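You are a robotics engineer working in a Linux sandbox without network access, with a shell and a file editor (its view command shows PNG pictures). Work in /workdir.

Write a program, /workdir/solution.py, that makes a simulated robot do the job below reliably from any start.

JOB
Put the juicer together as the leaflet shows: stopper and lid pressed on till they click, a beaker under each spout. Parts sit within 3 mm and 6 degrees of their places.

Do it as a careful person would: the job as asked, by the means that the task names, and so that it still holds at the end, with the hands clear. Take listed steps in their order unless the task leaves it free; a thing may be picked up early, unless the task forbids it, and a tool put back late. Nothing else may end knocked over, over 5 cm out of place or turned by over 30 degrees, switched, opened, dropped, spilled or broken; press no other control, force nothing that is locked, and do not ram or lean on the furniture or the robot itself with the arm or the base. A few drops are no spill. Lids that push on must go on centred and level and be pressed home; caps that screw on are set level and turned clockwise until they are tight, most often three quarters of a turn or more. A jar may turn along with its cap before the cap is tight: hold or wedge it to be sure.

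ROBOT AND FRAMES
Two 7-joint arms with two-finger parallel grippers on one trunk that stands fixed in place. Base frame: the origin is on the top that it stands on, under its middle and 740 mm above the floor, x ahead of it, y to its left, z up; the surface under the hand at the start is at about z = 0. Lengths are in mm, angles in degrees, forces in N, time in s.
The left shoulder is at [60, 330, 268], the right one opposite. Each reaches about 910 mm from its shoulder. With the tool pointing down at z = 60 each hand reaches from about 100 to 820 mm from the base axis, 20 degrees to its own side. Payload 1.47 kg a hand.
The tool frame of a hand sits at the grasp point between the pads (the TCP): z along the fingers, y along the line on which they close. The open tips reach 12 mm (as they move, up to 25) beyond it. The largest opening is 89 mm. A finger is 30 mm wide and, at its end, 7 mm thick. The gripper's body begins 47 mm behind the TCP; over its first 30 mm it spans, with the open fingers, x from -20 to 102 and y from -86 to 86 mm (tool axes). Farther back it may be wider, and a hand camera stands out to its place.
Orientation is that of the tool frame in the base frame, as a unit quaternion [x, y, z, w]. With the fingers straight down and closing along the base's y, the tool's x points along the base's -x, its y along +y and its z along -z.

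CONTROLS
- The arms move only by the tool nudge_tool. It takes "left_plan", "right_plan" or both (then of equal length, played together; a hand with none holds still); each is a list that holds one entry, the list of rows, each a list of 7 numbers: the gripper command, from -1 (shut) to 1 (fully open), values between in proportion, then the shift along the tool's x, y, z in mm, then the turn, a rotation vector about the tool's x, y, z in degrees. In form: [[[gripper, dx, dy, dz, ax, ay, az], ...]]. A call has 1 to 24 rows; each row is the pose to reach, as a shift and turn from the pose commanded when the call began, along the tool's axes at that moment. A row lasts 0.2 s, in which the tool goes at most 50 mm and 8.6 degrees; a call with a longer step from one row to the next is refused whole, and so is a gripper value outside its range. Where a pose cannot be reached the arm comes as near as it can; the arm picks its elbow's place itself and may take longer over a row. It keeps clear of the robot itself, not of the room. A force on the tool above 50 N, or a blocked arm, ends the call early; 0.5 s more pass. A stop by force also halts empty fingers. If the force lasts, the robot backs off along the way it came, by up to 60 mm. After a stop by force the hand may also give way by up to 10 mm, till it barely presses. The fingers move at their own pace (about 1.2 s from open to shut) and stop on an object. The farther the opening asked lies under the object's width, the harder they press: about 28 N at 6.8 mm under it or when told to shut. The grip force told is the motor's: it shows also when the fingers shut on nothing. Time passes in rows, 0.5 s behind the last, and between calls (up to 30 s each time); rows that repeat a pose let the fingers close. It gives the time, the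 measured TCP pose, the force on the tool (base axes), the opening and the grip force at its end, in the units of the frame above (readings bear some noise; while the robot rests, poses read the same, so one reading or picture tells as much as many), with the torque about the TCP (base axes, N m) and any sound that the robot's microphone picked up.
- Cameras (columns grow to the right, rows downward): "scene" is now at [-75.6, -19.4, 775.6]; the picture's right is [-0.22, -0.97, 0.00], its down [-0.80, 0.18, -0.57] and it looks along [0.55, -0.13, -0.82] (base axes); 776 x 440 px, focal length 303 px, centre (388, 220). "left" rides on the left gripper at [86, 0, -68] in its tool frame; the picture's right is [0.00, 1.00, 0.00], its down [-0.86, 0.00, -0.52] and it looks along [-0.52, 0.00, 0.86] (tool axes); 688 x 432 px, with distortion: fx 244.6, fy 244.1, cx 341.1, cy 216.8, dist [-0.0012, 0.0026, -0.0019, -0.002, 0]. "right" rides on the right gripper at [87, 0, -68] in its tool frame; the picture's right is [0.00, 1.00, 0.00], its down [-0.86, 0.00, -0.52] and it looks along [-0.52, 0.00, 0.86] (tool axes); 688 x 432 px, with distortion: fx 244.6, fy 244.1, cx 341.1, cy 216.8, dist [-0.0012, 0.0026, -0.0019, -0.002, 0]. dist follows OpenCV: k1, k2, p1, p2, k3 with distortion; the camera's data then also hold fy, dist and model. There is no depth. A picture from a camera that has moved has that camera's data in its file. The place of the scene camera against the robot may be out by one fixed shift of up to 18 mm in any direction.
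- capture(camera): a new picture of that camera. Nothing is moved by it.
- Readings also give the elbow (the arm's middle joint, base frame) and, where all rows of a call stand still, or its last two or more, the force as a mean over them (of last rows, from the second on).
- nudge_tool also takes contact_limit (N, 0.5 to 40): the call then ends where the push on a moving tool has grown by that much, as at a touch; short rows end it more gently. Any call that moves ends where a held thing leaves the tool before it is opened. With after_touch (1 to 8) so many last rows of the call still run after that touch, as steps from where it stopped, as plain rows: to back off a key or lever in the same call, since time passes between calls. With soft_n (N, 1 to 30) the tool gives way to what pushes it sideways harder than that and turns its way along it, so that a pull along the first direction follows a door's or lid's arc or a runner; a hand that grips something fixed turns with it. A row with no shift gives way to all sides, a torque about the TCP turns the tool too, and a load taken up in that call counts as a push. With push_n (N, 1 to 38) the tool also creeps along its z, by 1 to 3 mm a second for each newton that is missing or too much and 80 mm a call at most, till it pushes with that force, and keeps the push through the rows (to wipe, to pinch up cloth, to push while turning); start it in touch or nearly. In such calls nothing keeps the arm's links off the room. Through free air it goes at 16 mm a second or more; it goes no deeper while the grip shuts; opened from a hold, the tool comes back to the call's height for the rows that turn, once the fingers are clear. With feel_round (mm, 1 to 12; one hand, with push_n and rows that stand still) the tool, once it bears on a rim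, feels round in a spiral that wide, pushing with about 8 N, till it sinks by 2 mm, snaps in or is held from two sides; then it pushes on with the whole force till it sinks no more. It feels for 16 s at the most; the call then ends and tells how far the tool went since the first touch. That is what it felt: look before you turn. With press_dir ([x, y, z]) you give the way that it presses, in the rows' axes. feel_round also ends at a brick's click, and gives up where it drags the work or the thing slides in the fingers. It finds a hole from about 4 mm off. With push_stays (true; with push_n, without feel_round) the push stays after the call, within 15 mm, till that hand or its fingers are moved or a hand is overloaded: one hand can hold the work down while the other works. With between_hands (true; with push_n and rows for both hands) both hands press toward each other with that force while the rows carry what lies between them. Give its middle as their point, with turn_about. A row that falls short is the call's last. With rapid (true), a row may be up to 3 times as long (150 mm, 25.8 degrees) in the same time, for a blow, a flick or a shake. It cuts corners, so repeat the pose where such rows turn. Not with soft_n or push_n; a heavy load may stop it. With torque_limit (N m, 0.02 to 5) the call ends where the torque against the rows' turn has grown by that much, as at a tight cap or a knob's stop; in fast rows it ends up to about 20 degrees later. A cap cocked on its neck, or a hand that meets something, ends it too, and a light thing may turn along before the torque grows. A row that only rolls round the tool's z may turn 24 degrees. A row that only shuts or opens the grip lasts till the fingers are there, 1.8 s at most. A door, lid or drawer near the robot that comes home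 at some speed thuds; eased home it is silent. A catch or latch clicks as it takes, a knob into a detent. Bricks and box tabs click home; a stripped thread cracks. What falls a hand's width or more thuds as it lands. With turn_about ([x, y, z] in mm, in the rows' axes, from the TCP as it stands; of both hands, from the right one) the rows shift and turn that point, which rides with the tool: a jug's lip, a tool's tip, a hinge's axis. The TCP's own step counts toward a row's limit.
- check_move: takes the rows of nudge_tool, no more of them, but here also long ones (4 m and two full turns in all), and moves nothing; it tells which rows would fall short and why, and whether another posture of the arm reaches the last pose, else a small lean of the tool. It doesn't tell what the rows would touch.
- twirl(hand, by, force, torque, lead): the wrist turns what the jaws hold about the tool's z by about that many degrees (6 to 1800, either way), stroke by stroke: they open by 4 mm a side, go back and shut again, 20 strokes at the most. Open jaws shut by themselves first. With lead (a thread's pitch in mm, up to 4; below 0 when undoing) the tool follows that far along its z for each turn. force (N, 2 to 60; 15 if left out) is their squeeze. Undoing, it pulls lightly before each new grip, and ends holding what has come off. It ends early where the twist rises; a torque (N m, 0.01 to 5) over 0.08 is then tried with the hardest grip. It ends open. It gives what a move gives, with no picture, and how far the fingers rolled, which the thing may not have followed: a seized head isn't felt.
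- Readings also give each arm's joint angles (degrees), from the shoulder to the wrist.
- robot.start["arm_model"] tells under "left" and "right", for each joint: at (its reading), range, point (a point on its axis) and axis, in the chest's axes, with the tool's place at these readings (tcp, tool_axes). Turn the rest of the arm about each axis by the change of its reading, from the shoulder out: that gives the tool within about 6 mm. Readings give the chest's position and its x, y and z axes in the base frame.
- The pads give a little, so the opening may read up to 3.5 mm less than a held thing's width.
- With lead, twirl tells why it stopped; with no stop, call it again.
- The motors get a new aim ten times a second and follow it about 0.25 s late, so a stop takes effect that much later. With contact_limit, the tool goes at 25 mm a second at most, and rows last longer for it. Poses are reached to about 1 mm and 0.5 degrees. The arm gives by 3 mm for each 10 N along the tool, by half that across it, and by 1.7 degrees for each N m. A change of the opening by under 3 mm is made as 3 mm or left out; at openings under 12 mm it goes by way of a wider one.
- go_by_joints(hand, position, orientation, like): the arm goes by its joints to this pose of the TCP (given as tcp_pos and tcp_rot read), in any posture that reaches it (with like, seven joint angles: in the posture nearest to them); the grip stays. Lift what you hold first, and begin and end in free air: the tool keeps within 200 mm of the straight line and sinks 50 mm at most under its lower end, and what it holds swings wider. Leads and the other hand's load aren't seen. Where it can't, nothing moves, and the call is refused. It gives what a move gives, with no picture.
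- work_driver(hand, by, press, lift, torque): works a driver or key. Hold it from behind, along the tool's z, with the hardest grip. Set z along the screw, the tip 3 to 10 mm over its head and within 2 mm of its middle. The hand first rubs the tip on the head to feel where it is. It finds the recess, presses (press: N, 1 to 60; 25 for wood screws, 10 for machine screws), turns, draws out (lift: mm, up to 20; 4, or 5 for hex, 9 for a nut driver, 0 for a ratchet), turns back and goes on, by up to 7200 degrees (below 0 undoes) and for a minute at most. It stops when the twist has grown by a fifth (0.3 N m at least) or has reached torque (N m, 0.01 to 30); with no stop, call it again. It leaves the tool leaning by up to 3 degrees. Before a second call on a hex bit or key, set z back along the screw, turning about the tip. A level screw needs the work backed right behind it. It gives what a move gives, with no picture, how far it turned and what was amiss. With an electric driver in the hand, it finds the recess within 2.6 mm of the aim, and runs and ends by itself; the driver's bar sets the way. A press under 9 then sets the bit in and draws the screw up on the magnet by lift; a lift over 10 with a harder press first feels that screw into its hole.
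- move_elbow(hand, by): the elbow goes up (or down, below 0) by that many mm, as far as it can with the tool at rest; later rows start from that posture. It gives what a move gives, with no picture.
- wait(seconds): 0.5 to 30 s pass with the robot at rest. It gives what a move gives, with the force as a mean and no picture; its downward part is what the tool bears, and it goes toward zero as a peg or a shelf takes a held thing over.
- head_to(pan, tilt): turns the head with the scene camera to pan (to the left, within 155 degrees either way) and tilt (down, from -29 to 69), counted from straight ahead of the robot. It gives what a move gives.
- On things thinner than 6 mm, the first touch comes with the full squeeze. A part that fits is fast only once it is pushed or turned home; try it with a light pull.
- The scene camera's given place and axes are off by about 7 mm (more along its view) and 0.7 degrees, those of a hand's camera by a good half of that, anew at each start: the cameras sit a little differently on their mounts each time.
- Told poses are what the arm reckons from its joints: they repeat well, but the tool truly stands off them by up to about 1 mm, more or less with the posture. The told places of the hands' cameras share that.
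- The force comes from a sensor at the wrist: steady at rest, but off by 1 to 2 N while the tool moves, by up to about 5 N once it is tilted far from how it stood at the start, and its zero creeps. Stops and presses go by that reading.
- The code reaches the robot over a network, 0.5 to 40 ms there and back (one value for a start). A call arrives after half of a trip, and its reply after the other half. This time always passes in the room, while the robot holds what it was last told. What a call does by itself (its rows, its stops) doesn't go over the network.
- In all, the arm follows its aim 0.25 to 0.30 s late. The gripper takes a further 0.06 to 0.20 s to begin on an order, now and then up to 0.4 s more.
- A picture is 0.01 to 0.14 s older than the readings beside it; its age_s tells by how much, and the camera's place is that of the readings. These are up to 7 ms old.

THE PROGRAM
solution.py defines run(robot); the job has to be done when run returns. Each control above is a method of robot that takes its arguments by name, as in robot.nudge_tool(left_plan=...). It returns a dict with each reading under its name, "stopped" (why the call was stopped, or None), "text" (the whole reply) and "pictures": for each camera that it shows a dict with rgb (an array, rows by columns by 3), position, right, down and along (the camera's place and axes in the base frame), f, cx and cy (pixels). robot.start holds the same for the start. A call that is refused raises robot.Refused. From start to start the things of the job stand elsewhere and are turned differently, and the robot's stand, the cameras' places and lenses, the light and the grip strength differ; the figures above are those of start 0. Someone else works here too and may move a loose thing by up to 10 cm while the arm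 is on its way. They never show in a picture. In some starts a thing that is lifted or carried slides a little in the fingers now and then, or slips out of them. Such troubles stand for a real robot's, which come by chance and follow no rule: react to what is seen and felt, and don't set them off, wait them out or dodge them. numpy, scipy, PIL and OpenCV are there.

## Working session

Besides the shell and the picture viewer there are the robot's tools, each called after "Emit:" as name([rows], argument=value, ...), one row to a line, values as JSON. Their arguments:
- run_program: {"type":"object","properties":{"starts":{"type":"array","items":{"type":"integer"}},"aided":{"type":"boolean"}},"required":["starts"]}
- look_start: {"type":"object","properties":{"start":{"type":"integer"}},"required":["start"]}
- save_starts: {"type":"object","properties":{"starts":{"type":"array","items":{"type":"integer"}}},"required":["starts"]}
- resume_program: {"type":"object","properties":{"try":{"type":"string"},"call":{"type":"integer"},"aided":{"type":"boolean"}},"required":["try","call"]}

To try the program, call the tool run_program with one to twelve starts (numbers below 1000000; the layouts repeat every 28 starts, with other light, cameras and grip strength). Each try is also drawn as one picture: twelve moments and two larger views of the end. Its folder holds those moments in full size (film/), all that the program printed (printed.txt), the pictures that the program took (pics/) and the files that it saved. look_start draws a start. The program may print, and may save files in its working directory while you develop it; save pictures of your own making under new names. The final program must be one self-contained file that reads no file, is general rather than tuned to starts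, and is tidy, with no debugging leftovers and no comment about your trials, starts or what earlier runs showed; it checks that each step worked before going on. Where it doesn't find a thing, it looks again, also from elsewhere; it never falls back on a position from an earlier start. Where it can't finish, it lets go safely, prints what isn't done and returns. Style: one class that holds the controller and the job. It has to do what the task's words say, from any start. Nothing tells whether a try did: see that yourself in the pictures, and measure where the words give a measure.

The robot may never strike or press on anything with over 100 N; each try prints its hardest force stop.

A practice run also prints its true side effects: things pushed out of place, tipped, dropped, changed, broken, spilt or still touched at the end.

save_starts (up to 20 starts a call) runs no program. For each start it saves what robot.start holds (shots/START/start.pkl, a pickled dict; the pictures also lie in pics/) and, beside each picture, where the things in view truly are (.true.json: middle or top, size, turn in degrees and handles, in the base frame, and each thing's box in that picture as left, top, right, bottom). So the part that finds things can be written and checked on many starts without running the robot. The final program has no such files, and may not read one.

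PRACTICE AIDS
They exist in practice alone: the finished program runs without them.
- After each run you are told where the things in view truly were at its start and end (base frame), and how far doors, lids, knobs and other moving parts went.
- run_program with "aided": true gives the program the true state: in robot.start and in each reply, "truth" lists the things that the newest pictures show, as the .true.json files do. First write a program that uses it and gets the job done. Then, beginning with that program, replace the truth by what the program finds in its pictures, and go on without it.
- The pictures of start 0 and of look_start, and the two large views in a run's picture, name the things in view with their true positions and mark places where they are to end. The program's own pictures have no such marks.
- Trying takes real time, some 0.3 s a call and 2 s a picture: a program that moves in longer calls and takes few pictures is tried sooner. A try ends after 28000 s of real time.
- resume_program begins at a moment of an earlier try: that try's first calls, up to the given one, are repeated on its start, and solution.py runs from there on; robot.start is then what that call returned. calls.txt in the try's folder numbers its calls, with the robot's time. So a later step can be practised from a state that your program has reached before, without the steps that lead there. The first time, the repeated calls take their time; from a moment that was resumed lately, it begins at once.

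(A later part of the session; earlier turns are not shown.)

```bash
cd /workdir && cat src/c_vis.py
```

```text
# ---------------------------------------------------------------- pictures

def project(picture, camera, points):
    """Pixels of points; far outside the picture for what lies behind the camera."""
    local = (points - camera[:3, 3]) @ camera[:3, :3]
    depth = np.maximum(local[..., 2], 1e-3)
    x, y = np.clip(local[..., 0] / depth, -2, 2), np.clip(local[..., 1] / depth, -2, 2)
    k1, k2, p1, p2 = picture.dist[:4]
    r = x * x + y * y
    gain = 1 + k1 * r + k2 * r * r
    return np.stack([x * gain + 2 * p1 * x * y + p2 * (r + 2 * x * x),
                     y * gain + 2 * p2 * x * y + p1 * (r + 2 * y * y)], -1) * picture.focal + picture.centre


def sample(image, pixels, how=cv2.INTER_LINEAR):
    """Values of an image at a 1-D or 2-D array of pixels; zero outside. Bytes count from zero to one."""
    grid = np.asarray(pixels, np.float32)
    if grid.size == 0:
        return np.zeros(grid.shape[:-1] + image.shape[2:], np.float32)
    values = cv2.remap(image, grid if grid.ndim == 3 else grid[None], None, how)
    values = values / np.float32(255) if image.dtype == np.uint8 else values
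    return values if grid.ndim == 3 else values[0]


def edge_field(image, floor):
    """Per pixel cos and sin of twice the edge normal's angle, near length one wherever an edge is."""
    gx, gy = (cv2.Sobel(image, cv2.CV_32F, *d, scale=1 / 8) for d in ((1, 0), (0, 1)))
    xx, yy, xy = (gx * gx).sum(2), (gy * gy).sum(2), (gx * gy).sum(2)
    return np.dstack([xx - yy, 2 * xy]) / (xx + yy + floor ** 2)[..., None]


def table_colour(pictures):
    """The table's colour as a camera gives it: that of most of the ground ahead of the robot."""
    ground = np.mgrid[120:460:10, -700:400:10, 0:1].reshape(3, -1).T
    pixels = []
    for picture in pictures:
        where = project(picture, camera_of(picture), ground)
        pixels.append(sample(picture.image, where[sample(picture.free, where) > 0.9]))
    pixels = np.vstack(pixels) + 8
    tint = np.log(pixels[:, ::2] / pixels[:, 1:2])
    alike = norm(tint - np.median(tint, 0)) < 0.04
    return np.percentile(pixels[alike], 65, axis=0) - 8


def colour_maps(image, table):
    """How much each pixel looks like each of the COLOURS, judged against the table's own colour."""
    r, g, b = np.moveaxis(np.log((image + 8) / (table + 8)), 2, 0).astype(np.float32)
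    glare = np.float32(9) * (image[..., 0] > 249)          # where red is cut off, it may be anything higher
    measures = (g, g), (r - g + glare, r - g), (b - g, b - g)
    return {name: np.min([np.uint8(255 * np.clip(0.5 + np.minimum(most - low, high - least) / soft, 0, 1))
                          for (most, least), (low, high), soft in zip(measures, limits, (0.2, 0.04, 0.04))], 0)
            for name, limits in COLOURS.items()}


def develop(shot, hand, tool, gap, mount):
    """A picture with all that is needed to measure in it."""
    told = pose(shot['position'])
    told[:3, :3] = Rotation.from_matrix(np.array([shot['right'], shot['down'], shot['along']]).T).as_matrix()
    image = cv2.GaussianBlur(np.asarray(shot['rgb'], np.float32), (0, 0), 0.7)
    picture = Record(hand=hand, tool=tool, told=told, mount=mount, jitter=body(pose(), JITTER), image=image,
                     field=edge_field(image, 2.5), focal=np.array([shot['f'], shot.get('fy', shot['f'])]),
                     centre=np.array([shot['cx'], shot['cy']]), dist=shot.get('dist', [0] * 4))
    picture.fingers = np.add(finger_boxes(gap), [-1.5, 1.5] * 3)
    picture.frame = np.zeros(image.shape[:2], np.uint8)
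    picture.frame[3:-18, 3:-3] = 255
    picture.free = picture.frame.copy()
    for box in picture.fingers:
        pixels = project(picture, camera_of(picture), carry(tool, corners(box)))
        cv2.fillConvexPoly(picture.free, cv2.convexHull(pixels.astype(np.int32)), 0)
    return picture


def camera_of(picture):
    return picture.told @ picture.mount.pose @ picture.jitter.pose


# ---------------------------------------------------------------- outlines

def body(frame, spread, kind=None):
    """Something whose pose is measured."""
    thing = Record(kind=kind, pose=frame, grip=GRIPS.get(kind), riders=[], edges=None, pressed=False, clicked=False)
    believe(thing, frame, spread)
    return thing


def put(thing, frame):
    """Moves a thing in thought, with all that rides on it."""
    for rider in thing.riders:
        rider.pose = frame @ inverse(thing.pose) @ rider.pose
    thing.pose = frame.copy()


def believe(thing, frame, spread, about=np.eye(4)):
    """Sets where a thing is thought to be, and how far off that may be in a frame of its own."""
    axes, origin = about[:3, :3].T, about[:3, 3]
    change = np.block([[axes, axes @ np.radians(np.cross(np.eye(3), origin)).T], [0 * axes, axes]])
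    put(thing, frame)
    thing.prior = thing.pose
    thing.certainty = change.T @ np.diag(np.array(spread, float) ** -2) @ change
    if thing.kind in GRIPS and thing.kind not in PERIOD:
        thing.certainty[5, 5] += 100


def stand(thing, frame, spread):
    """The same, with the doubt given in the base's axes about the thing's middle."""
    believe(thing, frame, spread, level_axes(frame, middle(thing.kind, frame)))


def outline(kind, eye):
    """Points, tangents and lengths along all edges of a part that an eye might see, in the part's frame."""
    shape = SHAPES[kind]
    pieces = []
    for x, y, radius, z in shape.rings:
        points = circle(radius, z, x, y, int(np.clip(radius * 1.2, 20, 72)))
        pieces.append((points, (np.roll(points, 1, 0) - np.roll(points, -1, 0)) / 2))
    lines = list(shape.lines)
    for x, y, r0, z0, r1, z1 in shape.walls:
        if abs(z1 - z0) > 9:
            facing = (r0 + (r1 - r0) * (eye[2] - z0) / (z1 - z0)) / np.hypot(eye[0] - x, eye[1] - y)
            for side in (-1, 1) if abs(facing) < 1 else ():
                angle = np.arctan2(eye[1] - y, eye[0] - x) + side * np.arccos(facing)
                lines.append([(x + r * np.cos(angle), y + r * np.sin(angle), z) for r, z in ((r0, z0), (r1, z1))])
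    for start, end in np.array(lines, float).reshape(-1, 2, 3):
        count = int(np.clip(norm(end - start) / 4, 2, 12))
        step = (end - start) / count
        pieces.append((start + np.outer(np.arange(count) + 0.5, step), np.tile(step, (count, 1))))
    return tuple(np.vstack(column) for column in zip(*pieces))


def behind_boxes(boxes, points, eye):
    """Whether any of some boxes stands between points and an eye."""
    boxes, ray = np.reshape(boxes, (-1, 1, 6)), eye - points + 1e-9
    near, far = np.sort([(boxes[..., i::2] - points) / ray for i in (0, 1)], 0)
    return (far.min(2) > np.maximum(near.max(2), 0)).any(0)


def hidden(kind, points, eye):
    """Whether a part stands between points and an eye, all in the part's frame."""
    shape = SHAPES[kind]
    ray = (eye - points) / norm(eye - points)[:, None]
    start = points + 1.5 * ray
    x, y, r0, z0, r1, z1 = np.reshape(shape.walls, (-1, 6)).T[:, :, None]
    slope = (r1 - r0) / np.where(z1 == z0, 1e-3, z1 - z0)
    px, py = start[:, 0] - x, start[:, 1] - y
    radius, growth = r0 + slope * (start[:, 2] - z0), slope * ray[:, 2]
    a = ray[:, 0] ** 2 + ray[:, 1] ** 2 - growth ** 2
    b = px * ray[:, 0] + py * ray[:, 1] - radius * growth
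    blocked = behind_boxes(shape.boxes, start, eye)
    with np.errstate(all='ignore'):
        root = np.sqrt(b * b - a * (px * px + py * py - radius ** 2))
        for reach in ((root - b) / a, (-root - b) / a):
            share = (start[:, 2] + reach * ray[:, 2] - z0) / np.where(z1 == z0, 1e-3, z1 - z0)
            blocked |= ((reach > 0) & (share >= 0) & (share <= 1)).any(0)
    return blocked


def screened(points, eye, things):
    """Whether any of some things stands between points and an eye."""
    blocked, centre = np.zeros(len(points), bool), points.sum(0) / max(len(points), 1)
    for thing in things:
        if not blocked.all() and norm(np.cross(thing.pose[:3, 3] - eye, centre - eye)) < 300 * norm(centre - eye):
            back = inverse(thing.pose)
            blocked[~blocked] = hidden(thing.kind, carry(back, points[~blocked]), carry(back, eye[None])[0])
    return blocked


def in_sight(picture, thing, points, others):
    """Which points of a thing show in a picture."""
    if thing.kind == 'fingers':
        return np.ones(len(points), bool)
    camera = camera_of(picture)
    world = carry(thing.pose, points)
    eye, back = camera[:3, 3], inverse(picture.tool)
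    seen = sample(picture.frame, project(picture, camera, world)) > 0.9
    seen &= ~behind_boxes(picture.fingers, carry(back, world), carry(back, eye[None])[0])
    seen[seen] = ~screened(world[seen], eye, [thing] + [other for other in others if other is not thing])
    return seen


def edges_in_sight(picture, thing, others):
    """The edge pieces of a thing and its riders that show in a picture, in the thing's frame."""
    if thing.edges:
        return thing.edges
    pieces = []
    for member in [thing] + thing.riders:
        points, steps = outline(member.kind, (inverse(member.pose) @ camera_of(picture))[:3, 3])
        seen, place = in_sight(picture, member, points, others), inverse(thing.pose) @ member.pose
        pieces.append((carry(place, points[seen]), steps[seen] @ place[:3, :3].T))
    return tuple(np.vstack(column) for column in zip(*pieces))


def trace(picture, frame, points, steps):
    """Pixels, normals and pixel lengths of edge pieces for one pose or several."""
    camera = camera_of(picture)
    pixels = project(picture, camera, carry(frame, points))
    along = project(picture, camera, carry(frame, points + 0.1 * steps)) - pixels
    length = norm(along) + 1e-9
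    return pixels, along[..., ::-1] * [-1, 1] / length[..., None], 10 * length


def aligned(picture, pixels, normals):
    """From -1 to 1: whether the picture has an edge across these normals."""
    field = sample(picture.field, pixels)
    return field[..., 0] * (2 * normals[..., 0] ** 2 - 1) + field[..., 1] * 2 * normals.prod(-1)


def agreement(picture, thing, others, frames):
    """How well a thing's edges and colours would fit a picture at each of several poses near its own.

    The fit runs up to one. With it comes the length of edge, in pixels, that it is judged by.
    """
    points, steps = edges_in_sight(picture, thing, others)
    if len(points) < 8:
        return np.zeros(len(frames)), 0
    pixels, normals, length = trace(picture, frames, points, steps)
    length = np.minimum(length.mean(0), 6)
    edges = aligned(picture, pixels, normals) @ length / length.sum()
    colours = [np.ones((len(frames), 1))]
    if thing.kind in SOLIDS and not thing.riders and carry(thing.pose, part_points(thing.kind))[:, 2].min() < 4:
        for name, spots in SHAPES[thing.kind].spots:
            spots = carry(frames, spots[in_sight(picture, thing, spots, others)])
            colours.append(sample(picture.colours[name], project(picture, camera_of(picture), spots)))
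    return edges * (0.4 + 0.6 * np.hstack(colours).mean(1)), length.sum()


def fits(pictures, thing, others, frames):
    """The same for several pictures; those that show much of the thing count most."""
    total, weights = np.zeros(len(frames)), 1e-6
    for picture in pictures:
        fit, weight = agreement(picture, thing, others, frames)
        total, weights = total + fit * weight ** 2, weights + weight ** 2
    return total / weights, np.sqrt(weights)


def fit_of(pictures, thing, others):
    return fits(pictures, thing, others, thing.pose[None])[0][0]


def best_shift(pictures, thing, others, roam):
    """The thing's pose, shifted level by up to some mm to where it fits pictures best; the fit; its weight."""
    frames = upright(*np.mgrid[-roam:roam:11j, -roam:roam:11j].reshape(2, -1)) @ thing.pose
    fit, weight = fits(pictures, thing, others, frames)
    return frames[fit.argmax()], fit.max(), weight


def turn_fits(picture, thing, others):
    """Turns of a thing about its axis, all round, and how well it would fit a picture at each."""
    yaws, others = np.arange(0, PERIOD[thing.kind], 2.5), [other for other in others if other is not thing]
    frames = (thing.pose @ upright(yaw=yaws)).reshape(-1, 6, 4, 4)
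    return yaws, np.hstack([agreement(picture, body(some[3], STANDING, thing.kind), others, some)[0] for some in frames])


def match(picture, thing, others, reach):
    """Pairs the thing's edges with the picture's, within some pixels."""
    points, steps = edges_in_sight(picture, thing, others)
    pixels, normals, length = trace(picture, thing.pose, points, steps)
    offsets = np.arange(-reach - 1, reach + 1.1, 0.25)
    values = sample(picture.image, pixels[:, None] + normals[:, None] * offsets[:, None], cv2.INTER_CUBIC)
    slope, offsets = norm(values[:, 4:] - values[:, :-4]), offsets[3:-3]
    before, here, after = slope[:, :-2], slope[:, 1:-1], slope[:, 2:]
    merit = (here >= before) * (here > after) * (here > 3) * here / (here + 12) * np.exp(-(offsets / reach) ** 2)
    best = np.arange(len(points)), merit.argmax(1)
    bend = np.minimum(before[best] - 2 * here[best] + after[best], -1e-6)
    offset = offsets[best[1]] + np.clip(0.125 * (before[best] - after[best]) / bend, -0.25, 0.25)
    found = pixels + normals * offset[:, None]
    weight = (merit[best] > 0) * np.maximum(aligned(picture, found, normals), 0) ** 2 * np.minimum(length / 6, 1)
    keep = weight > 0.02
    return points[keep], found[keep], normals[keep], weight[keep]


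def edges_as_seen(picture, thing, others, reach):
    """A thing's edge pieces, each moved to where a picture shows it. They hold as long as it is seen from there."""
    points, found, normals, weight = match(picture, thing, others, reach)
    camera = inverse(thing.pose) @ camera_of(picture)
    scale = carry(inverse(camera), points)[:, 2:] / picture.focal
    shifts, steps = found - project(picture, camera, points), 6 * weight[:, None] * normals[:, ::-1] * (1, -1)
    return points + (shifts * scale) @ camera[:3, :2].T, (steps * scale) @ camera[:3, :2].T


def levers(frame, points, pulls):
    """How residuals change with a small shift and turn of their points about a frame."""
    return np.hstack([pulls @ frame[:3, :3], np.radians(np.cross(points - frame[:3, 3], pulls) @ frame[:3, :3])])


def adjust(pairs, reach, cameras):
    """Moves things, and if asked the cameras too, till matched edges meet. Gives what is then sure of each."""
    moving = [thing for _, thing, _ in pairs]
    if cameras:
        moving += [picture.mount for picture, _, _ in pairs] + [picture.jitter for picture, _, _ in pairs]
    moving = list({id(thing): thing for thing in moving}.values())
    slot = {id(thing): np.arange(6) + 6 * i for i, thing in enumerate(moving)}
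    for _ in range(3):
        normal = linalg.block_diag(*[thing.certainty for thing in moving])
        push = -normal @ np.concatenate([twist(inverse(thing.prior) @ thing.pose) for thing in moving])
        for picture, thing, (points, found, normals, weight) in pairs:
            camera, world = camera_of(picture), carry(thing.pose, points)
            error = ((project(picture, camera, world) - found) * normals).sum(1)
            local = (world - camera[:3, 3]) @ camera[:3, :3]
            pulls = normals * picture.focal / local[:, 2:]
            pulls = np.c_[pulls, -(pulls * local[:, :2]).sum(1) / local[:, 2]] @ camera[:3, :3].T
            rows, index = levers(thing.pose, world, pulls), slot[id(thing)]
            if cameras:
                rows = np.hstack([rows, np.tile(-levers(camera, world, pulls), 2)])
                index = np.r_[index, slot[id(picture.mount)], slot[id(picture.jitter)]]
            weighted = rows.T * weight / (1 + (3 * error / reach) ** 2)
            normal[np.ix_(index, index)] += weighted @ rows
            push[index] -= weighted @ error
        doubt = inverse(normal)
        for thing, step in zip(moving, (doubt @ push).reshape(-1, 2, 3)):
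            put(thing, thing.pose @ pose(*step))
    return {key: inverse(doubt[np.ix_(index, index)]) for key, index in slot.items()}


def refine(sightings, others=(), reaches=(3, 2, 1.5), cameras=False):
    """Fits things to pictures, given as (picture, thing). What is learnt about the cameras is kept."""
    for reach in reaches:
        pairs = [(picture, thing, match(picture, thing, others, reach)) for picture, thing in sightings]
        certainty = adjust(pairs, reach, cameras)
    for picture, _ in sightings if cameras else ():
        picture.mount.prior, picture.mount.certainty = picture.mount.pose, certainty[id(picture.mount)]


def hunt(pictures, thing, others, frame, spread, about, count=800):
    """Finds a thing that may be well off a pose, by trying many poses round and between the best. Gives the fit."""
    random, moves = np.random.default_rng(0), np.zeros((1, 6))
    put(thing, frame)
    for scale in (1.3, 0.5, 0.25, 0.12, 0.06, 0.03):
        first, second = moves[random.integers(len(moves), size=(2, count))]
        tried = first + (second - first) * random.normal(0, 0.7, (count, 1))
        moves = np.vstack([moves, tried + random.normal(0, scale, (count, 6)) * spread])
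        frames = frame @ about @ pose(moves[:, :3], moves[:, 3:]) @ inverse(about)
        order = np.argsort(-fits(pictures, thing, others, frames)[0] + 0.004 * ((moves / spread) ** 2).sum(1))
        moves = moves[order[:30]]
        put(thing, frames[order[0]])
    believe(thing, thing.pose, np.multiply(spread, 0.5), about)
    refine([(picture, thing) for picture in pictures], others, (2, 1.5))
    return fit_of(pictures, thing, others)


def turn_by_tab(pictures, thing):
    """Turns a lid till its red tab is where pictures show it."""
    if thing.kind == 'lid':
        frames = thing.pose @ upright(y=-14) @ upright(yaw=np.arange(-12, 12.1, 0.2)) @ upright(y=14)
        tab = carry(frames, np.mgrid[-4.5:4.5:7j, 68:74:3j, 22:23].reshape(3, -1).T)
        red = np.mean([sample(picture.colours['red'], project(picture, camera_of(picture), tab)).mean(1)
                       for picture in pictures], 0)
        if red.max() > 0.5 / len(pictures):
            put(thing, frames[int(np.median(np.flatnonzero(red > 0.9 * red.max())))])
            thing.prior = thing.pose


def set_true(pictures):
    """Finds how a camera sits on its hand from the open fingers in its pictures."""
    still = Record(**vars(pictures[0]))
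    still.image = np.median([picture.image for picture in pictures], 0).astype(np.float32)
    still.field, still.jitter = edge_field(still.image, 6), body(pose(), [0.001] * 6)
    fingers = body(still.tool, FINGERS, 'fingers')
    shifts = pose(np.mgrid[-12:12:25j, -12:12:25j, -16:16:17j].reshape(3, -1).T)
    fit, _ = agreement(still, fingers, [], still.told @ inverse(shifts) @ inverse(still.told) @ still.tool)
    still.mount.pose = shifts[fit.argmax()]
    refine([(still, fingers)], reaches=(4, 3, 2), cameras=True)


# ---------------------------------------------------------------- finding parts

def mark_map(picture, kind, xs, ys):
    """On a level grid: how much a picture shows the mark of a part, and what that counts for."""
    height, radius, colour, spot = MARKS[kind]
    step, camera = xs[1] - xs[0], camera_of(picture)
    grid = np.stack(np.broadcast_arrays(xs[:, None], ys, float(height)), -1)
    pixels = project(picture, camera, grid)
    free = sample(picture.free, pixels)
    field = edge_field(sample(picture.image, pixels), 2.5) * free[..., None]
    span = int(radius / step) + 4
    across, along = np.mgrid[-span:span + 1, -span:span + 1] * step
    angle = 2 * np.arctan2(across, along)

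    def round_about(values, ring, factor=1):
        kernel = np.exp(-((np.hypot(across, along) - ring) / step) ** 2)
        return cv2.filter2D(values, -1, kernel * factor / kernel.sum(), borderType=cv2.BORDER_CONSTANT)

    seen = round_about(free, radius)
    edges = round_about(field[..., 0], radius, np.cos(angle)) + round_about(field[..., 1], radius, np.sin(angle))
    tint = round_about(sample(picture.colours[colour], pixels) * free, spot) / np.maximum(round_about(free, spot), 0.5)
    nearness = np.minimum(400 / norm(grid - camera[:3, 3]), 1.3)
    return np.maximum(edges, 0) / np.maximum(seen, 0.5) * tint, np.maximum(2 * seen - 1, 0) * nearness ** 4


def spot(pictures, kind, area, count):
    """The likeliest places of a part in an area (x from, to, y from, to)."""
    xs, ys = np.arange(area[0], area[1], 2.0), np.arange(area[2], area[3], 2.0)
    total, weight = np.zeros((2, len(xs), len(ys)))
    for picture in pictures:
        near = abs(ys - picture.told[1, 3]) < 560
        if near.sum() > 20:
            score, counts = mark_map(picture, kind, xs, ys[near])
            total[:, near] += counts * cv2.GaussianBlur(cv2.dilate(score, np.ones((3, 3))), (0, 0), 1)
            weight[:, near] += counts
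    score = total / (weight + 0.25)
    peaks = np.argwhere((score == ndimage.maximum_filter(score, 15)) & (score > max(0.03, 0.25 * score.max())))
    return [(xs[i], ys[j]) for i, j in sorted(peaks, key=lambda peak: -score[tuple(peak)])[:count]]


def size_up(pictures, kind, x, y, others):
    """A part stood at a place and turned to fit the best pictures of it, with its fit and those sightings."""
    thing = body(upright(x, y), STANDING, kind)
    near = [picture for picture in pictures if norm(picture.told[:3, 3] - [x, y, 0]) < 720]
    tried = [(picture, *best_shift([picture], thing, others, 7)) for picture in near]
    tried = [(picture, body(frame, STANDING, kind), weight) for picture, frame, _, weight in tried if weight > 25]
    tried.sort(key=lambda entry: -entry[2])
    yaw, thing.fit, thing.views = 0, 0, []
    if kind in PERIOD and tried:
        turns = [(*turn_fits(picture, view, others), weight) for picture, view, weight in tried[:4]]
        yaw = turns[0][0][sum(weight * fit for _, fit, weight in turns).argmax()]
    total = 1e-6
    for picture, view, _ in tried:
        view.pose = view.prior @ upright(yaw=yaw)
        view.pose, fit, weight = best_shift([picture], view, others, 3)
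        thing.views.append((picture, view, fit))
        thing.fit, total = thing.fit + fit * weight ** 2, total + weight ** 2
    thing.fit /= total
    believe(thing, upright(x, y, 0, yaw), STANDING)
    return thing


def settle(things, others, cameras):
    """Fits newly spotted things to all the pictures in which they showed well, and judges each anew."""
    good = [(picture, thing, view) for thing in things for picture, view, fit in thing.views if fit >= 0.6 * thing.fit]
    if good:
        pairs = [(picture, thing, match(picture, view, [other for other in others if other is not thing], 2))
                 for picture, thing, view in good]
        adjust(pairs, 15, cameras)
        adjust(pairs, 4, cameras)
        refine([(picture, thing) for picture, thing, _ in good], others, (2, 1.5), cameras)
    for thing in things:
        thing.fit = fit_of([picture for picture, _, _ in thing.views], thing, others)


def size_up_holder(pictures, place, others):
    pictures = [picture for picture in pictures if norm(picture.told[:2, 3] - place) < 600]
    thing = body(upright(*place), STANDING, 'holder')
    thing.fit = hunt(pictures, thing, others, thing.pose, (6, 6, 0.01, 0.01, 0.01, 25), pose(), 300)
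    return thing


def sheet_fit(pictures, frames, inset):
    """For leaflets standing at some poses: how much whiter it is some mm inside their edges than outside."""
    rims = [np.vstack([streak((0, step - 210, step), (0, 210 - step, step), 12)]
                      + [streak((0, side * (210 - step), 20), (0, side * (210 - step), 280), 8) for side in (-1, 1)])
            for step in (inset, -inset)]
    rims = [carry(frames.reshape(-1, 4, 4) @ LEANING, rim) for rim in rims]
    total, seen = 0, 1
    for picture in pictures:
        inner, outer = (project(picture, camera_of(picture), rim) for rim in rims)
        free, white = sample(picture.free, inner) * sample(picture.free, outer), picture.colours['white']
        total, seen = total + (free * (sample(white, inner) - sample(white, outer))).sum(1), seen + free.sum(1)
    return (total / seen).reshape(frames.shape[:-2])


def find_leaflets(pictures):
    """The sheets that lean at the back of the table."""
    frames, leaflets = upright(*np.mgrid[400:620:8, -800:800:8]), []
    fit = sheet_fit(pictures, frames, 8)
    for frame in frames[1:][((fit == ndimage.maximum_filter(fit, 60)) & (fit > 0.25))[1:]]:
        for inset in (5, 3, 2):
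            near = frame @ upright(*inset * np.mgrid[-2:2:9j, -2:2:9j, 0:1, -0.6:0.6:7j].reshape(4, -1))
            frame = near[sheet_fit(pictures, near, inset).argmax()]
        leaflets.append(body(frame @ LEANING, KNOWN, 'leaflet'))
    return leaflets


def strays(pictures, kind, heights, things):
    """Places where the map has bare table but all pictures show something of a part's size, the likeliest first."""
    radius, colour = MARKS[kind][1:3]
    ground = np.moveaxis(np.mgrid[tuple(slice(axis.start, axis.stop, 5) for axis in GROUND)], 0, -1)
    views, covered, tinted = 0, 0, 0
    for picture in pictures:
        camera = camera_of(picture)
        pixels = project(picture, camera, np.dstack([ground, np.full(ground.shape[:2], min(radius, 30))]))
        seen = (sample(picture.free, pixels) > 0.9) & (norm(ground - camera[:2, 3]) < 1.6 * camera[2, 3])
        views, covered = views + seen, covered + seen * (1 - sample(picture.colours['table'], pixels))
        tinted = tinted + seen * sample(picture.colours[colour], pixels)
    bare = np.kron((heights == 0) & ~footprints(things, 3), np.ones((2, 2))) * (views >= 2)
    filled = bare * np.clip(3 * covered / np.maximum(views, 1) - 2, 0, 1)
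    inner, outer, tint = (ndimage.gaussian_filter(values, radius / share) for values, share in (
        (filled, 8), (filled, 4), (filled * tinted / np.maximum(views, 1), 8)))
    score = (inner - outer) * (0.4 + tint)
    peaks = np.argwhere((score == ndimage.maximum_filter(score, 9)) & (score > max(0.01, 0.2 * score.max())))
    return [ground[tuple(peak)] for peak in sorted(peaks, key=lambda peak: -score[tuple(peak)])]


def size_up_lying(pictures, kind, place, others):
    """A part laid at a place in the way that fits the nearest pictures best."""
    pictures = sorted(pictures, key=lambda picture: norm(picture.told[:2, 3] - place))[:4]
    tried = []
    for rest in lying_poses(kind):
        for yaw in range(0, 360 if tilt_of(rest) < 170 else 1, 8):
            thing = body(upright(*place, 0, yaw) @ rest, STANDING, kind)
            thing.pose, thing.fit, thing.weight = best_shift(pictures, thing, others, min(MARKS[kind][1] / 1.5, 15))
            tried.append(thing)
    tried = sorted(tried, key=lambda thing: -thing.fit)[:6]
    for thing in tried:
        about = level_axes(thing.pose, middle(kind, thing.pose))
        fit = hunt(pictures, thing, others, thing.pose, np.multiply(STANDING, 0.4), about, 150)
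        thing.fit = fit * min(thing.weight / 50, 1)
    return max(tried, key=lambda thing: thing.fit)


def footprints(things, margin):
    """The cells of the map that things stand on, or nearly."""
    ground = np.moveaxis(np.mgrid[GROUND], 0, -1)
    points = np.stack([np.dstack([ground, np.full(ground.shape[:2], z)]) for z in (5, 25, 55)])
    return np.any([ndimage.binary_fill_holes(distance(points, thing.kind, thing.pose).min(0) < margin)
                   for thing in things], 0)


def carve(heights, picture):
    """Lowers a map of how high things may stand to where a camera saw the bare table past them."""
    grid, camera = np.moveaxis(np.mgrid[GROUND], 0, -1), camera_of(picture)
    bare = cv2.erode(cv2.medianBlur(picture.colours['table'], 3) & picture.free, np.ones((3, 3)))
    for z in range(0, CLUTTER_TOP, 10):
        near = norm(grid - camera[:2, 3]) < 1.6 * (camera[2, 3] - z)
        pixels = project(picture, camera, np.dstack([grid, np.full(heights.shape, z)]))
        heights[near & (heights > z) & (sample(bare, pixels) > 0.5)] = z


def clutter_room(heights):
    """The distance from the clutter on a map, on a grid of 10 mm; below zero inside."""
    tops = ndimage.grey_dilation(ndimage.median_filter(heights, 3), 3)
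    free = np.arange(0, 400, 10) > np.where(tops > 0, np.minimum(tops + 20, CLUTTER_TOP), -1)[..., None]
    inside = np.maximum(ndimage.distance_transform_edt(~free) - 1, 0)
    return (10 * (ndimage.distance_transform_edt(free) - inside)).astype(np.float32)
```

```bash
cd /workdir && sed -n 1,400p src/d_job.py
```

```text
# ---------------------------------------------------------------- the job

def tightness(room, least, ample):
    """A cost for little room."""
    return 10 * np.maximum(1 - room / ample, 0) ** 2 + UNFIT * (room < least)


def without(things, *some):
    return [thing for thing in things if not any(thing is other for other in some)]


def in_lots(items, size=24):
    return [items[start:start + size] for start in range(0, len(items), size)]


def apart(one, other):
    """The level distance between the middles of two things."""
    return norm((middle(one.kind, one.pose) - middle(other.kind, other.pose))[:2])


def overlap(one, other):
    """Whether two things on the table are too near each other for both to be there."""
    return apart(one, other) < 0.8 * (MARKS[one.kind][1] + MARKS[other.kind][1])


def stands_free(thing, others):
    """Whether a thing that was spotted stands in none of some others. The stopper may stand in its holder."""
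    points = carry(thing.pose, part_points(thing.kind))
    return not any(distance(points, other.kind, other.pose).min() < -8
                   or (other.kind in GRIPS and on_table(other.kind, other.pose) and overlap(thing, other))
                   for other in others if other.kind != 'holder')


def period(part):
    """The steps in which a part may be turned about its axis when it is set down. Any will do after a fall."""
    return PERIOD.get(part.kind, 15) if part.grip is GRIPS[part.kind] else 15


def doubt(part):
    return STANDING if on_table(part.kind, part.pose) else SEATED


def seat(goal):
    return goal.support.pose @ pose(goal.offset)


def parting(part, goal):
    """Where a part is when the fingers let it go at a goal."""
    return raised(seat(goal), LET_DOWN.get(part.kind, 0) * goal.final)


def table_goal(frame):
    """A stop on the table, on the way to a part's place."""
    return Record(support=body(frame, KNOWN), offset=(0, 0, 0), rise=PICK_RISE, final=False)


def assembled(base, before):
    """The juicer on a base at some pose, as it will stand before a kind of part is put in."""
    built = {'base': body(base, KNOWN, 'base')}
    for kind, support, offset, _ in STEPS[:[step[0] for step in STEPS].index(before)]:
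        built[kind] = body(built[support].pose @ pose(offset), KNOWN, kind)
    return list(built.values())


def choose(candidates, wanted, least):
    """The best fitting candidates that are wanted and do not stand in one another."""
    chosen = []
    for thing in sorted(candidates, key=lambda thing: -thing.fit):
        if (thing.fit > least and [other.kind for other in chosen].count(thing.kind) < wanted.count(thing.kind)
                and not any(overlap(thing, other) for other in chosen)):
            chosen.append(thing)
    return chosen


def best_grasp(part, taking, setting):
    """The least cost of taking a part and setting it down with one grasp, and which hand and grasp that is."""
    setting = setting.reshape(len(HANDS), -1, len(HEADINGS))
    setting = np.min([np.roll(setting, turn // 15, -1) for turn in range(0, 360, period(part))], 0)
    cost = taking + setting.reshape(taking.shape)
    side, index = np.unravel_index(cost.argmin(), cost.shape)
    return Record(cost=cost.min(), hand=list(HANDS)[side], grip=part.grip, index=index)


class JuicerJob:
    """Drives the robot and keeps what is known about the parts. A step that fails raises RuntimeError."""

    def __init__(self, robot):
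        self.robot = robot
        self.reading = robot.start
        self.arms = {hand: read_arm(robot.start, hand) for hand in HANDS}
        self.aim = {hand: self.tool(hand) for hand in HANDS}
        self.opening = dict.fromkeys(HANDS, WIDE)
        self.hand = 'right'                     # the hand that moved last
        self.parked = set()
        self.trail = []                         # poses by which that hand came into a tight place
        self.barred = {hand: [] for hand in HANDS}      # poses at which something has gone wrong
        self.mounts = {hand: body(pose(), MOUNT) for hand in HANDS}
        self.table = {}                         # the table's colour in each camera
        self.tours = 0
        self.fixtures = [body(upright(), KNOWN, 'post')]
        self.fixtures += [body(arm.foot, KNOWN, 'column') for arm in self.arms.values()]
        self.heights = None                     # how high things may stand on the table
        self.room = None                        # the distance from all of them that are no parts
        self.walls = np.full(2, np.inf)         # the x of the wall ahead and the y of that to the left
        self.leaflets = []
        self.base = None
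        self.loose = []                         # parts that are not yet in their places
        self.placed = {}                        # those that are, by their step
        self.part = self.goal = None            # what is being worked on
        self.held = None
        self.first_seen = {}                    # where a thing stood before it was pushed aside
        self.handled = False                    # whether a part was moved since this was last cleared

    # ------------------------------------------------------------ readings and plain moves

    def call(self, control, **arguments):
        self.reading = getattr(self.robot, control)(**arguments)
        sound = str(self.reading.get('heard'))
        if self.part and self.part.kind in SNAP_TRAVEL and ('snap' in sound or 'click' in sound):
            self.part.clicked = True
        D.call(self, control, arguments)  #D
        return self.reading

    def tool(self, hand):
        return pose(self.reading[hand + '_tcp_pos'],
                    Rotation.from_quat(self.reading[hand + '_tcp_rot']).as_rotvec(degrees=True))

    def joints(self, hand):
        return np.array(self.reading[hand + '_joint angles'], float)

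    def gap(self, hand):
        return self.reading[hand + '_finger_gap']

    def force(self, hand):
        return np.array(self.reading[hand + '_contact_force'])

    def nudge(self, hand, moves, **limits):
        rows = [[2 * self.opening[hand] / WIDE - 1, *map(float, move)] for move in moves]
        return self.call('nudge_tool', **{hand + '_plan': [rows]}, **limits)

    def grip(self, hand, opening):
        if opening != self.opening[hand]:
            self.opening[hand] = opening
            self.nudge(hand, np.zeros((1, 6)))

    def glide(self, hand, target, step=25, touch=None):
        """Goes straight to a pose, in rows of some mm. Gives False if a touch or anything else kept it from there."""
        while True:
            move = twist(inverse(self.aim[hand]) @ target)
            count = int(np.ceil(max(norm(move[:3]) / step, norm(move[3:]) / 5, 1)))
            moves = np.outer(np.arange(1, min(count, 24) + 1) / count, move)
            if self.nudge(hand, moves, **({'contact_limit': touch} if touch else {}))['stopped']:
                self.aim[hand] = self.tool(hand)
                return False
            self.aim[hand] = self.aim[hand] @ pose(moves[-1, :3], moves[-1, 3:])
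            D.landed(self, hand)  #D
            if norm((self.tool(hand) - self.aim[hand])[:2, 3]) > 4 and norm(self.force(hand)) < 5:
                self.aim[hand] = self.tool(hand)
                return False
            if count <= 24:
                return True

    def feel_along(self, hand, targets, step=5, touch=6):
        """Goes through some poses till something is touched, and remembers the way back."""
        for target in targets:
            self.trail.append(self.aim[hand])
            if not self.glide(hand, target, step, touch):
                return False
        return True

    def back_out(self):
        while self.trail:
            self.glide(self.hand, self.trail.pop(), 12)

    def leave(self, hand, tool, way):
        """Goes from a grip to where the hand hovers. Gives whether it got there."""
        self.trail.clear()
        return all(self.glide(hand, pose(way[i]) @ tool, *pace) for i, *pace in ((1, 6), (3, 5, 12), (5, 25)))

    def swing(self, hand, target, joints):
        """Goes to a pose by the joints."""
        self.call('go_by_joints', hand=hand, position=target[:3, 3].tolist(), like=joints.tolist(),
                  orientation=Rotation.from_matrix(target[:3, :3]).as_quat().tolist())
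        self.aim[hand] = target
        D.landed(self, hand, joints)  #D
        if self.reading['stopped'] or norm(self.tool(hand)[:3, 3] - target[:3, 3]) > 5:
            self.aim[hand] = self.tool(hand)
            raise RuntimeError(f'the {hand} arm did not get there: {self.reading["stopped"]}')

    # ------------------------------------------------------------ room and routes

    def things(self):
        """All that stands about and is known by its shape."""
        things = [self.base, *self.placed.values(), *self.loose, *self.leaflets]
        return without(things, None, self.held and self.held.part)

    def holders(self):
        return [thing for thing in self.loose if thing.kind == 'holder']

    def clutter_distance(self, points):
        if self.room is None:
            return points[..., 2] - CLUTTER_TOP + 50
        cells = (points - [GROUND[0].start, GROUND[1].start, 0]) / 10
        return ndimage.map_coordinates(self.room, np.moveaxis(cells, -1, 0), order=1, mode='nearest')

    def wall_distance(self, points):
        return np.minimum(self.walls[0] - points[..., 0], self.walls[1] - points[..., 1])

    def clearances(self, points, radii, things, ample):
        """For each of several clouds of points or spheres: how far it keeps from each of the things near by."""
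        far = ample + np.max(radii)
        low, high = points.min((0, 1)) - far, points.max((0, 1)) + far
        for thing in things:
            outside = carry(thing.pose, part_points(thing.kind))
            if (low < outside.max(0)).all() and (outside.min(0) < high).all():
                yield (distance(points, thing.kind, thing.pose, far) - radii).min(1)

    def crowding(self, points, radii, things, least, ample):
        """A cost for how near each comes to things and clutter."""
        return (2 * tightness((self.clutter_distance(points) - radii).min(1), -8, 32)
                + sum(tightness(room, least, ample) for room in self.clearances(points, radii, things, ample)))

    def hemming(self, hand, points, radii):
        """The same for the table, the walls and the robot itself, from which the arm keeps its own distances."""
        own, other, far = self.arms[hand], self.arms[OTHER[hand]], 75 + np.max(radii)
        rooms = [points[..., 2] - 2, self.wall_distance(points) - 4, norm(points - own.points[1]) - 106]
        rooms += [distance(points, kind, frame, far) - kept
                  for kind, frame, kept in (('post', pose(), 6), ('column', own.foot, 38), ('column', other.foot, 50))]
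        low, high = points.min((0, 1)) - far, points.max((0, 1)) + far
        rooms += [norm(points - centre) - radius - 50 for centre, radius in zip(other.waiting, LINK_RADII)
                  if (low - radius < centre).all() and (centre < high + radius).all()]
        return tightness((np.min(rooms, 0) - radii).min(1), 0, 20)

    def rate(self, hand, paths, shell, things, margin=0):
        """The cost of each of several short paths of the tool, with points that ride on it."""
        arm, count, ends = self.arms[hand], len(paths), paths[:, [0, -1]]
        joints, miss = solve(arm, ends.reshape(-1, 4, 4))
        cost = strain(arm, joints, miss).reshape(count, 2).sum(1)
        joints = joints.reshape(count, 2, 7)
        cost += UNFIT * (abs(joints[:, 0] - joints[:, 1]).max(1) > 70)
        for tool in self.barred[hand]:
            unlike = abs((ends - tool) * (60, 60, 60, 1)).max((2, 3)).min(1)
            cost += 15 * (unlike < 25) + 4 * (unlike < 125)
        fit = cost < UNFIT
        if fit.any():
            spheres, radii = link_spheres(arm, joints[fit].reshape(-1, 7)), LINK_RADII + margin
            cost[fit] += (self.crowding(spheres[:, SWINGING], radii[SWINGING], things, 6, 30)
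                          + self.hemming(hand, spheres[:, LOWER_ARM], radii[LOWER_ARM])).reshape(-1, 2).max(1)
        for some in in_lots(np.flatnonzero(cost < UNFIT)):
            points = carry(paths[some], shell).reshape(len(some), -1, 3)
            cost[some] += self.crowding(points, margin, things, 1, 12)
            cost[some] += self.hemming(hand, points + (0, 0, margin), margin)
        return cost

    def either_hand(self, paths, shell, things, margin=0):
        """The same for both hands; the one at work is preferred."""
        return np.array([self.rate(hand, paths, shell, things, margin) + 3 * (hand != self.hand) for hand in HANDS])

    def leg(self, hand, start, end, shell):
        """A stretch that is straight in the joints: its postures and poses, the room at each, and its cost."""
        arm, length = self.arms[hand], norm((end - start) * JOINT_LEVERS)
        joints = np.linspace(start, end, int(length / 12) + 2)
        tools, spheres, rooms = forward(arm, joints)[0], link_spheres(arm, joints), []
        for points, radii in ((carry(tools, shell), 0), (spheres[:, SWINGING], LINK_RADII[SWINGING])):
            bounds = np.minimum(self.clutter_distance(points) + 12, self.wall_distance(points))
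            rooms += [(bounds - radii).min(1), (points[..., 2] - radii).min(1) / 2.5,
                      *self.clearances(points, radii, self.things(), 60)]
        hemming = sum(np.minimum(self.hemming(hand, *cloud), 30)
                      for cloud in ((carry(tools, shell), 0), (spheres[:, LOWER_ARM], LINK_RADII[LOWER_ARM])))
        blocked = any(room.min() < min(3, room[0] - 1, room[-1] - 1) for room in rooms)
        room = np.min(rooms, 0)
        cost = (tightness(room, -np.inf, 60) + hemming + 0.3).mean() * length / 100
        return Record(joints=joints, tools=tools, room=room, cost=np.inf if blocked else cost)

    def plan_route(self, hand, target):
        """The legs of a roomy way to a pose: up and away from the start, across, and in to the target."""
        arm, shell = self.arms[hand], hand_points(self.gap(hand), spacing=25)
        if self.held and self.held.hand == hand:
            shell = np.vstack([shell, carry(self.held.place, part_points(self.held.part.kind))])
        start, (end,) = self.joints(hand), solve(arm, target[None])[0]
        outs = [self.leg(hand, start, via, shell) for via in [start, *postures_round(arm, self.tool(hand))]]
        ins = [self.leg(hand, via, end, shell) for via in [end, *postures_round(arm, target)]]

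        def promise(pair):
            first, last = pair
            return (first.cost + last.cost + 0.003 * norm((last.joints[0] - first.joints[-1]) * JOINT_LEVERS)
                    + tightness(np.array([first.room[-1], last.room[0]]), 3, 60).sum())

        best, least = None, np.inf
        for number, (first, last) in enumerate(sorted(product(outs, ins), key=promise)):
            if first.cost + last.cost < least - 1 and (number < 25 or not best):
                across = self.leg(hand, first.joints[-1], last.joints[0], shell)
                cost = first.cost + across.cost + last.cost + 20 * (min(first.room[-1], last.room[0]) < ROOMY)
                if cost < least:
                    best, least = (first, across, last), cost
        D.route(hand, least, best)  #D
        if not best:
            raise RuntimeError(f'the {hand} hand has no free way there')
        legs = [leg for leg in best if leg is best[1] or np.ptp(leg.joints, axis=0).any()]
        legs[-1].tools[-1] = target
        return legs

    def follow(self, hand, leg):
        """Goes along a leg: by the joints if it is roomy and the arm agrees, else feeling its way."""
        last, done = len(leg.joints) - 1, 0
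        if leg.room.min() > ROOMY:
            with suppress(self.robot.Refused):
                for stop in np.linspace(0, last, int(np.ptp(leg.joints[:, 0]) // 65) + 2).astype(int)[1:]:
                    self.swing(hand, leg.tools[stop], leg.joints[stop])
                    done = stop
        for tool in leg.tools[last:done:-4][::-1]:
            D.log('feeling', tool[:3, 3], leg.room.min().round(1))  #D
            self.glide(hand, tool, 5, touch=8)
            if self.reading['stopped'] or norm(self.tool(hand)[:3, 3] - tool[:3, 3]) > 12:
                raise RuntimeError(f'the {hand} hand is held up on its way')

    def route(self, hand, target):
        """Takes a hand through free air to a pose."""
        self.hand = hand
        self.parked.discard(hand)
        self.trail.clear()
        self.barred[hand].append(target)
        for leg in self.plan_route(hand, target):
            self.follow(hand, leg)
        self.barred[hand].pop()

    def park(self, hand):
        if hand not in self.parked:
            self.route(hand, self.arms[hand].parking)
            self.parked.add(hand)

    def travel(self, hand, target, opening):
        """Takes a hand to a pose and an opening, with the other arm out of the way."""
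        self.park(OTHER[hand])
        self.grip(hand, min(opening, self.opening[hand]))
        self.route(hand, target)
        self.grip(hand, opening)

    # ------------------------------------------------------------ looking

    def look(self, hand):
        reply = self.robot.capture(camera=hand)
        picture = develop(reply['pictures'][hand], hand, self.tool(hand), self.gap(hand), self.mounts[hand])
        if hand in self.table:
            picture.colours = colour_maps(picture.image, self.table[hand])
        D.look(self, picture, reply)  #D
        return picture

    def view(self, hand, tool):
        """A picture from a pose, in a list; none if the hand cannot get there."""
        try:
            self.travel(hand, tool, WIDE)
        except RuntimeError as trouble:
            print(f'A view is left out: {trouble}')
            return []
        return [self.look(hand)]

    def tour(self):
        """Pictures of the whole table from both hands, each time from other places."""
        pictures, shift = [], self.tours % 3
        self.tours += 1
        for hand, side in HANDS.items():
            own = []
            for x, y, heading in SURVEY:
                own += self.view(hand, tool_pose((x - 40 * shift, side * (y - 45 * shift), 400), side * heading))
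            if hand not in self.table:
                set_true(own)
                self.table[hand] = table_colour(own)
                for picture in own:
                    picture.colours = colour_maps(picture.image, self.table[hand])
            pictures += own
        return pictures

    def survey(self):
        """Finds all parts that are still wanted, trues the cameras on them and maps what else stands about."""
        pictures = self.tour()
        wanted = [step[0] for step in STEPS if step not in self.placed] + ['base'] * (not self.placed)
        fixed = [self.base, *self.placed.values()] if self.placed else []
        candidates = [size_up(pictures, kind, x, y, fixed) for kind in dict.fromkeys(wanted)
                      for x, y in spot(pictures, kind, (-60, 740, -1150, 800), 2 + 2 * wanted.count(kind))]
        candidates = [thing for thing in candidates if stands_free(thing, fixed + self.fixtures)]
        clear = choose(candidates, wanted, 0.55)
        settle(clear, clear + fixed, True)
        for thing in without(candidates, *clear):
            settle([thing], fixed, False)
        for kind in dict.fromkeys(wanted):
            if [thing.kind for thing in clear].count(kind) < wanted.count(kind):
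                candidates += self.fallen(pictures, kind, clear + fixed)
        found = choose(candidates, wanted, 0.38)
        for thing in found:
            thing.views = []
        self.loose = [thing for thing in found if thing.kind != 'base']
        self.base = next((thing for thing in found + fixed if thing.kind == 'base'), None)
        self.leaflets = find_leaflets(pictures)
        if self.base:
            self.loose += self.holder_near(pictures)
        self.map_clutter(pictures)
        D.surveyed(self, candidates)  #D
```

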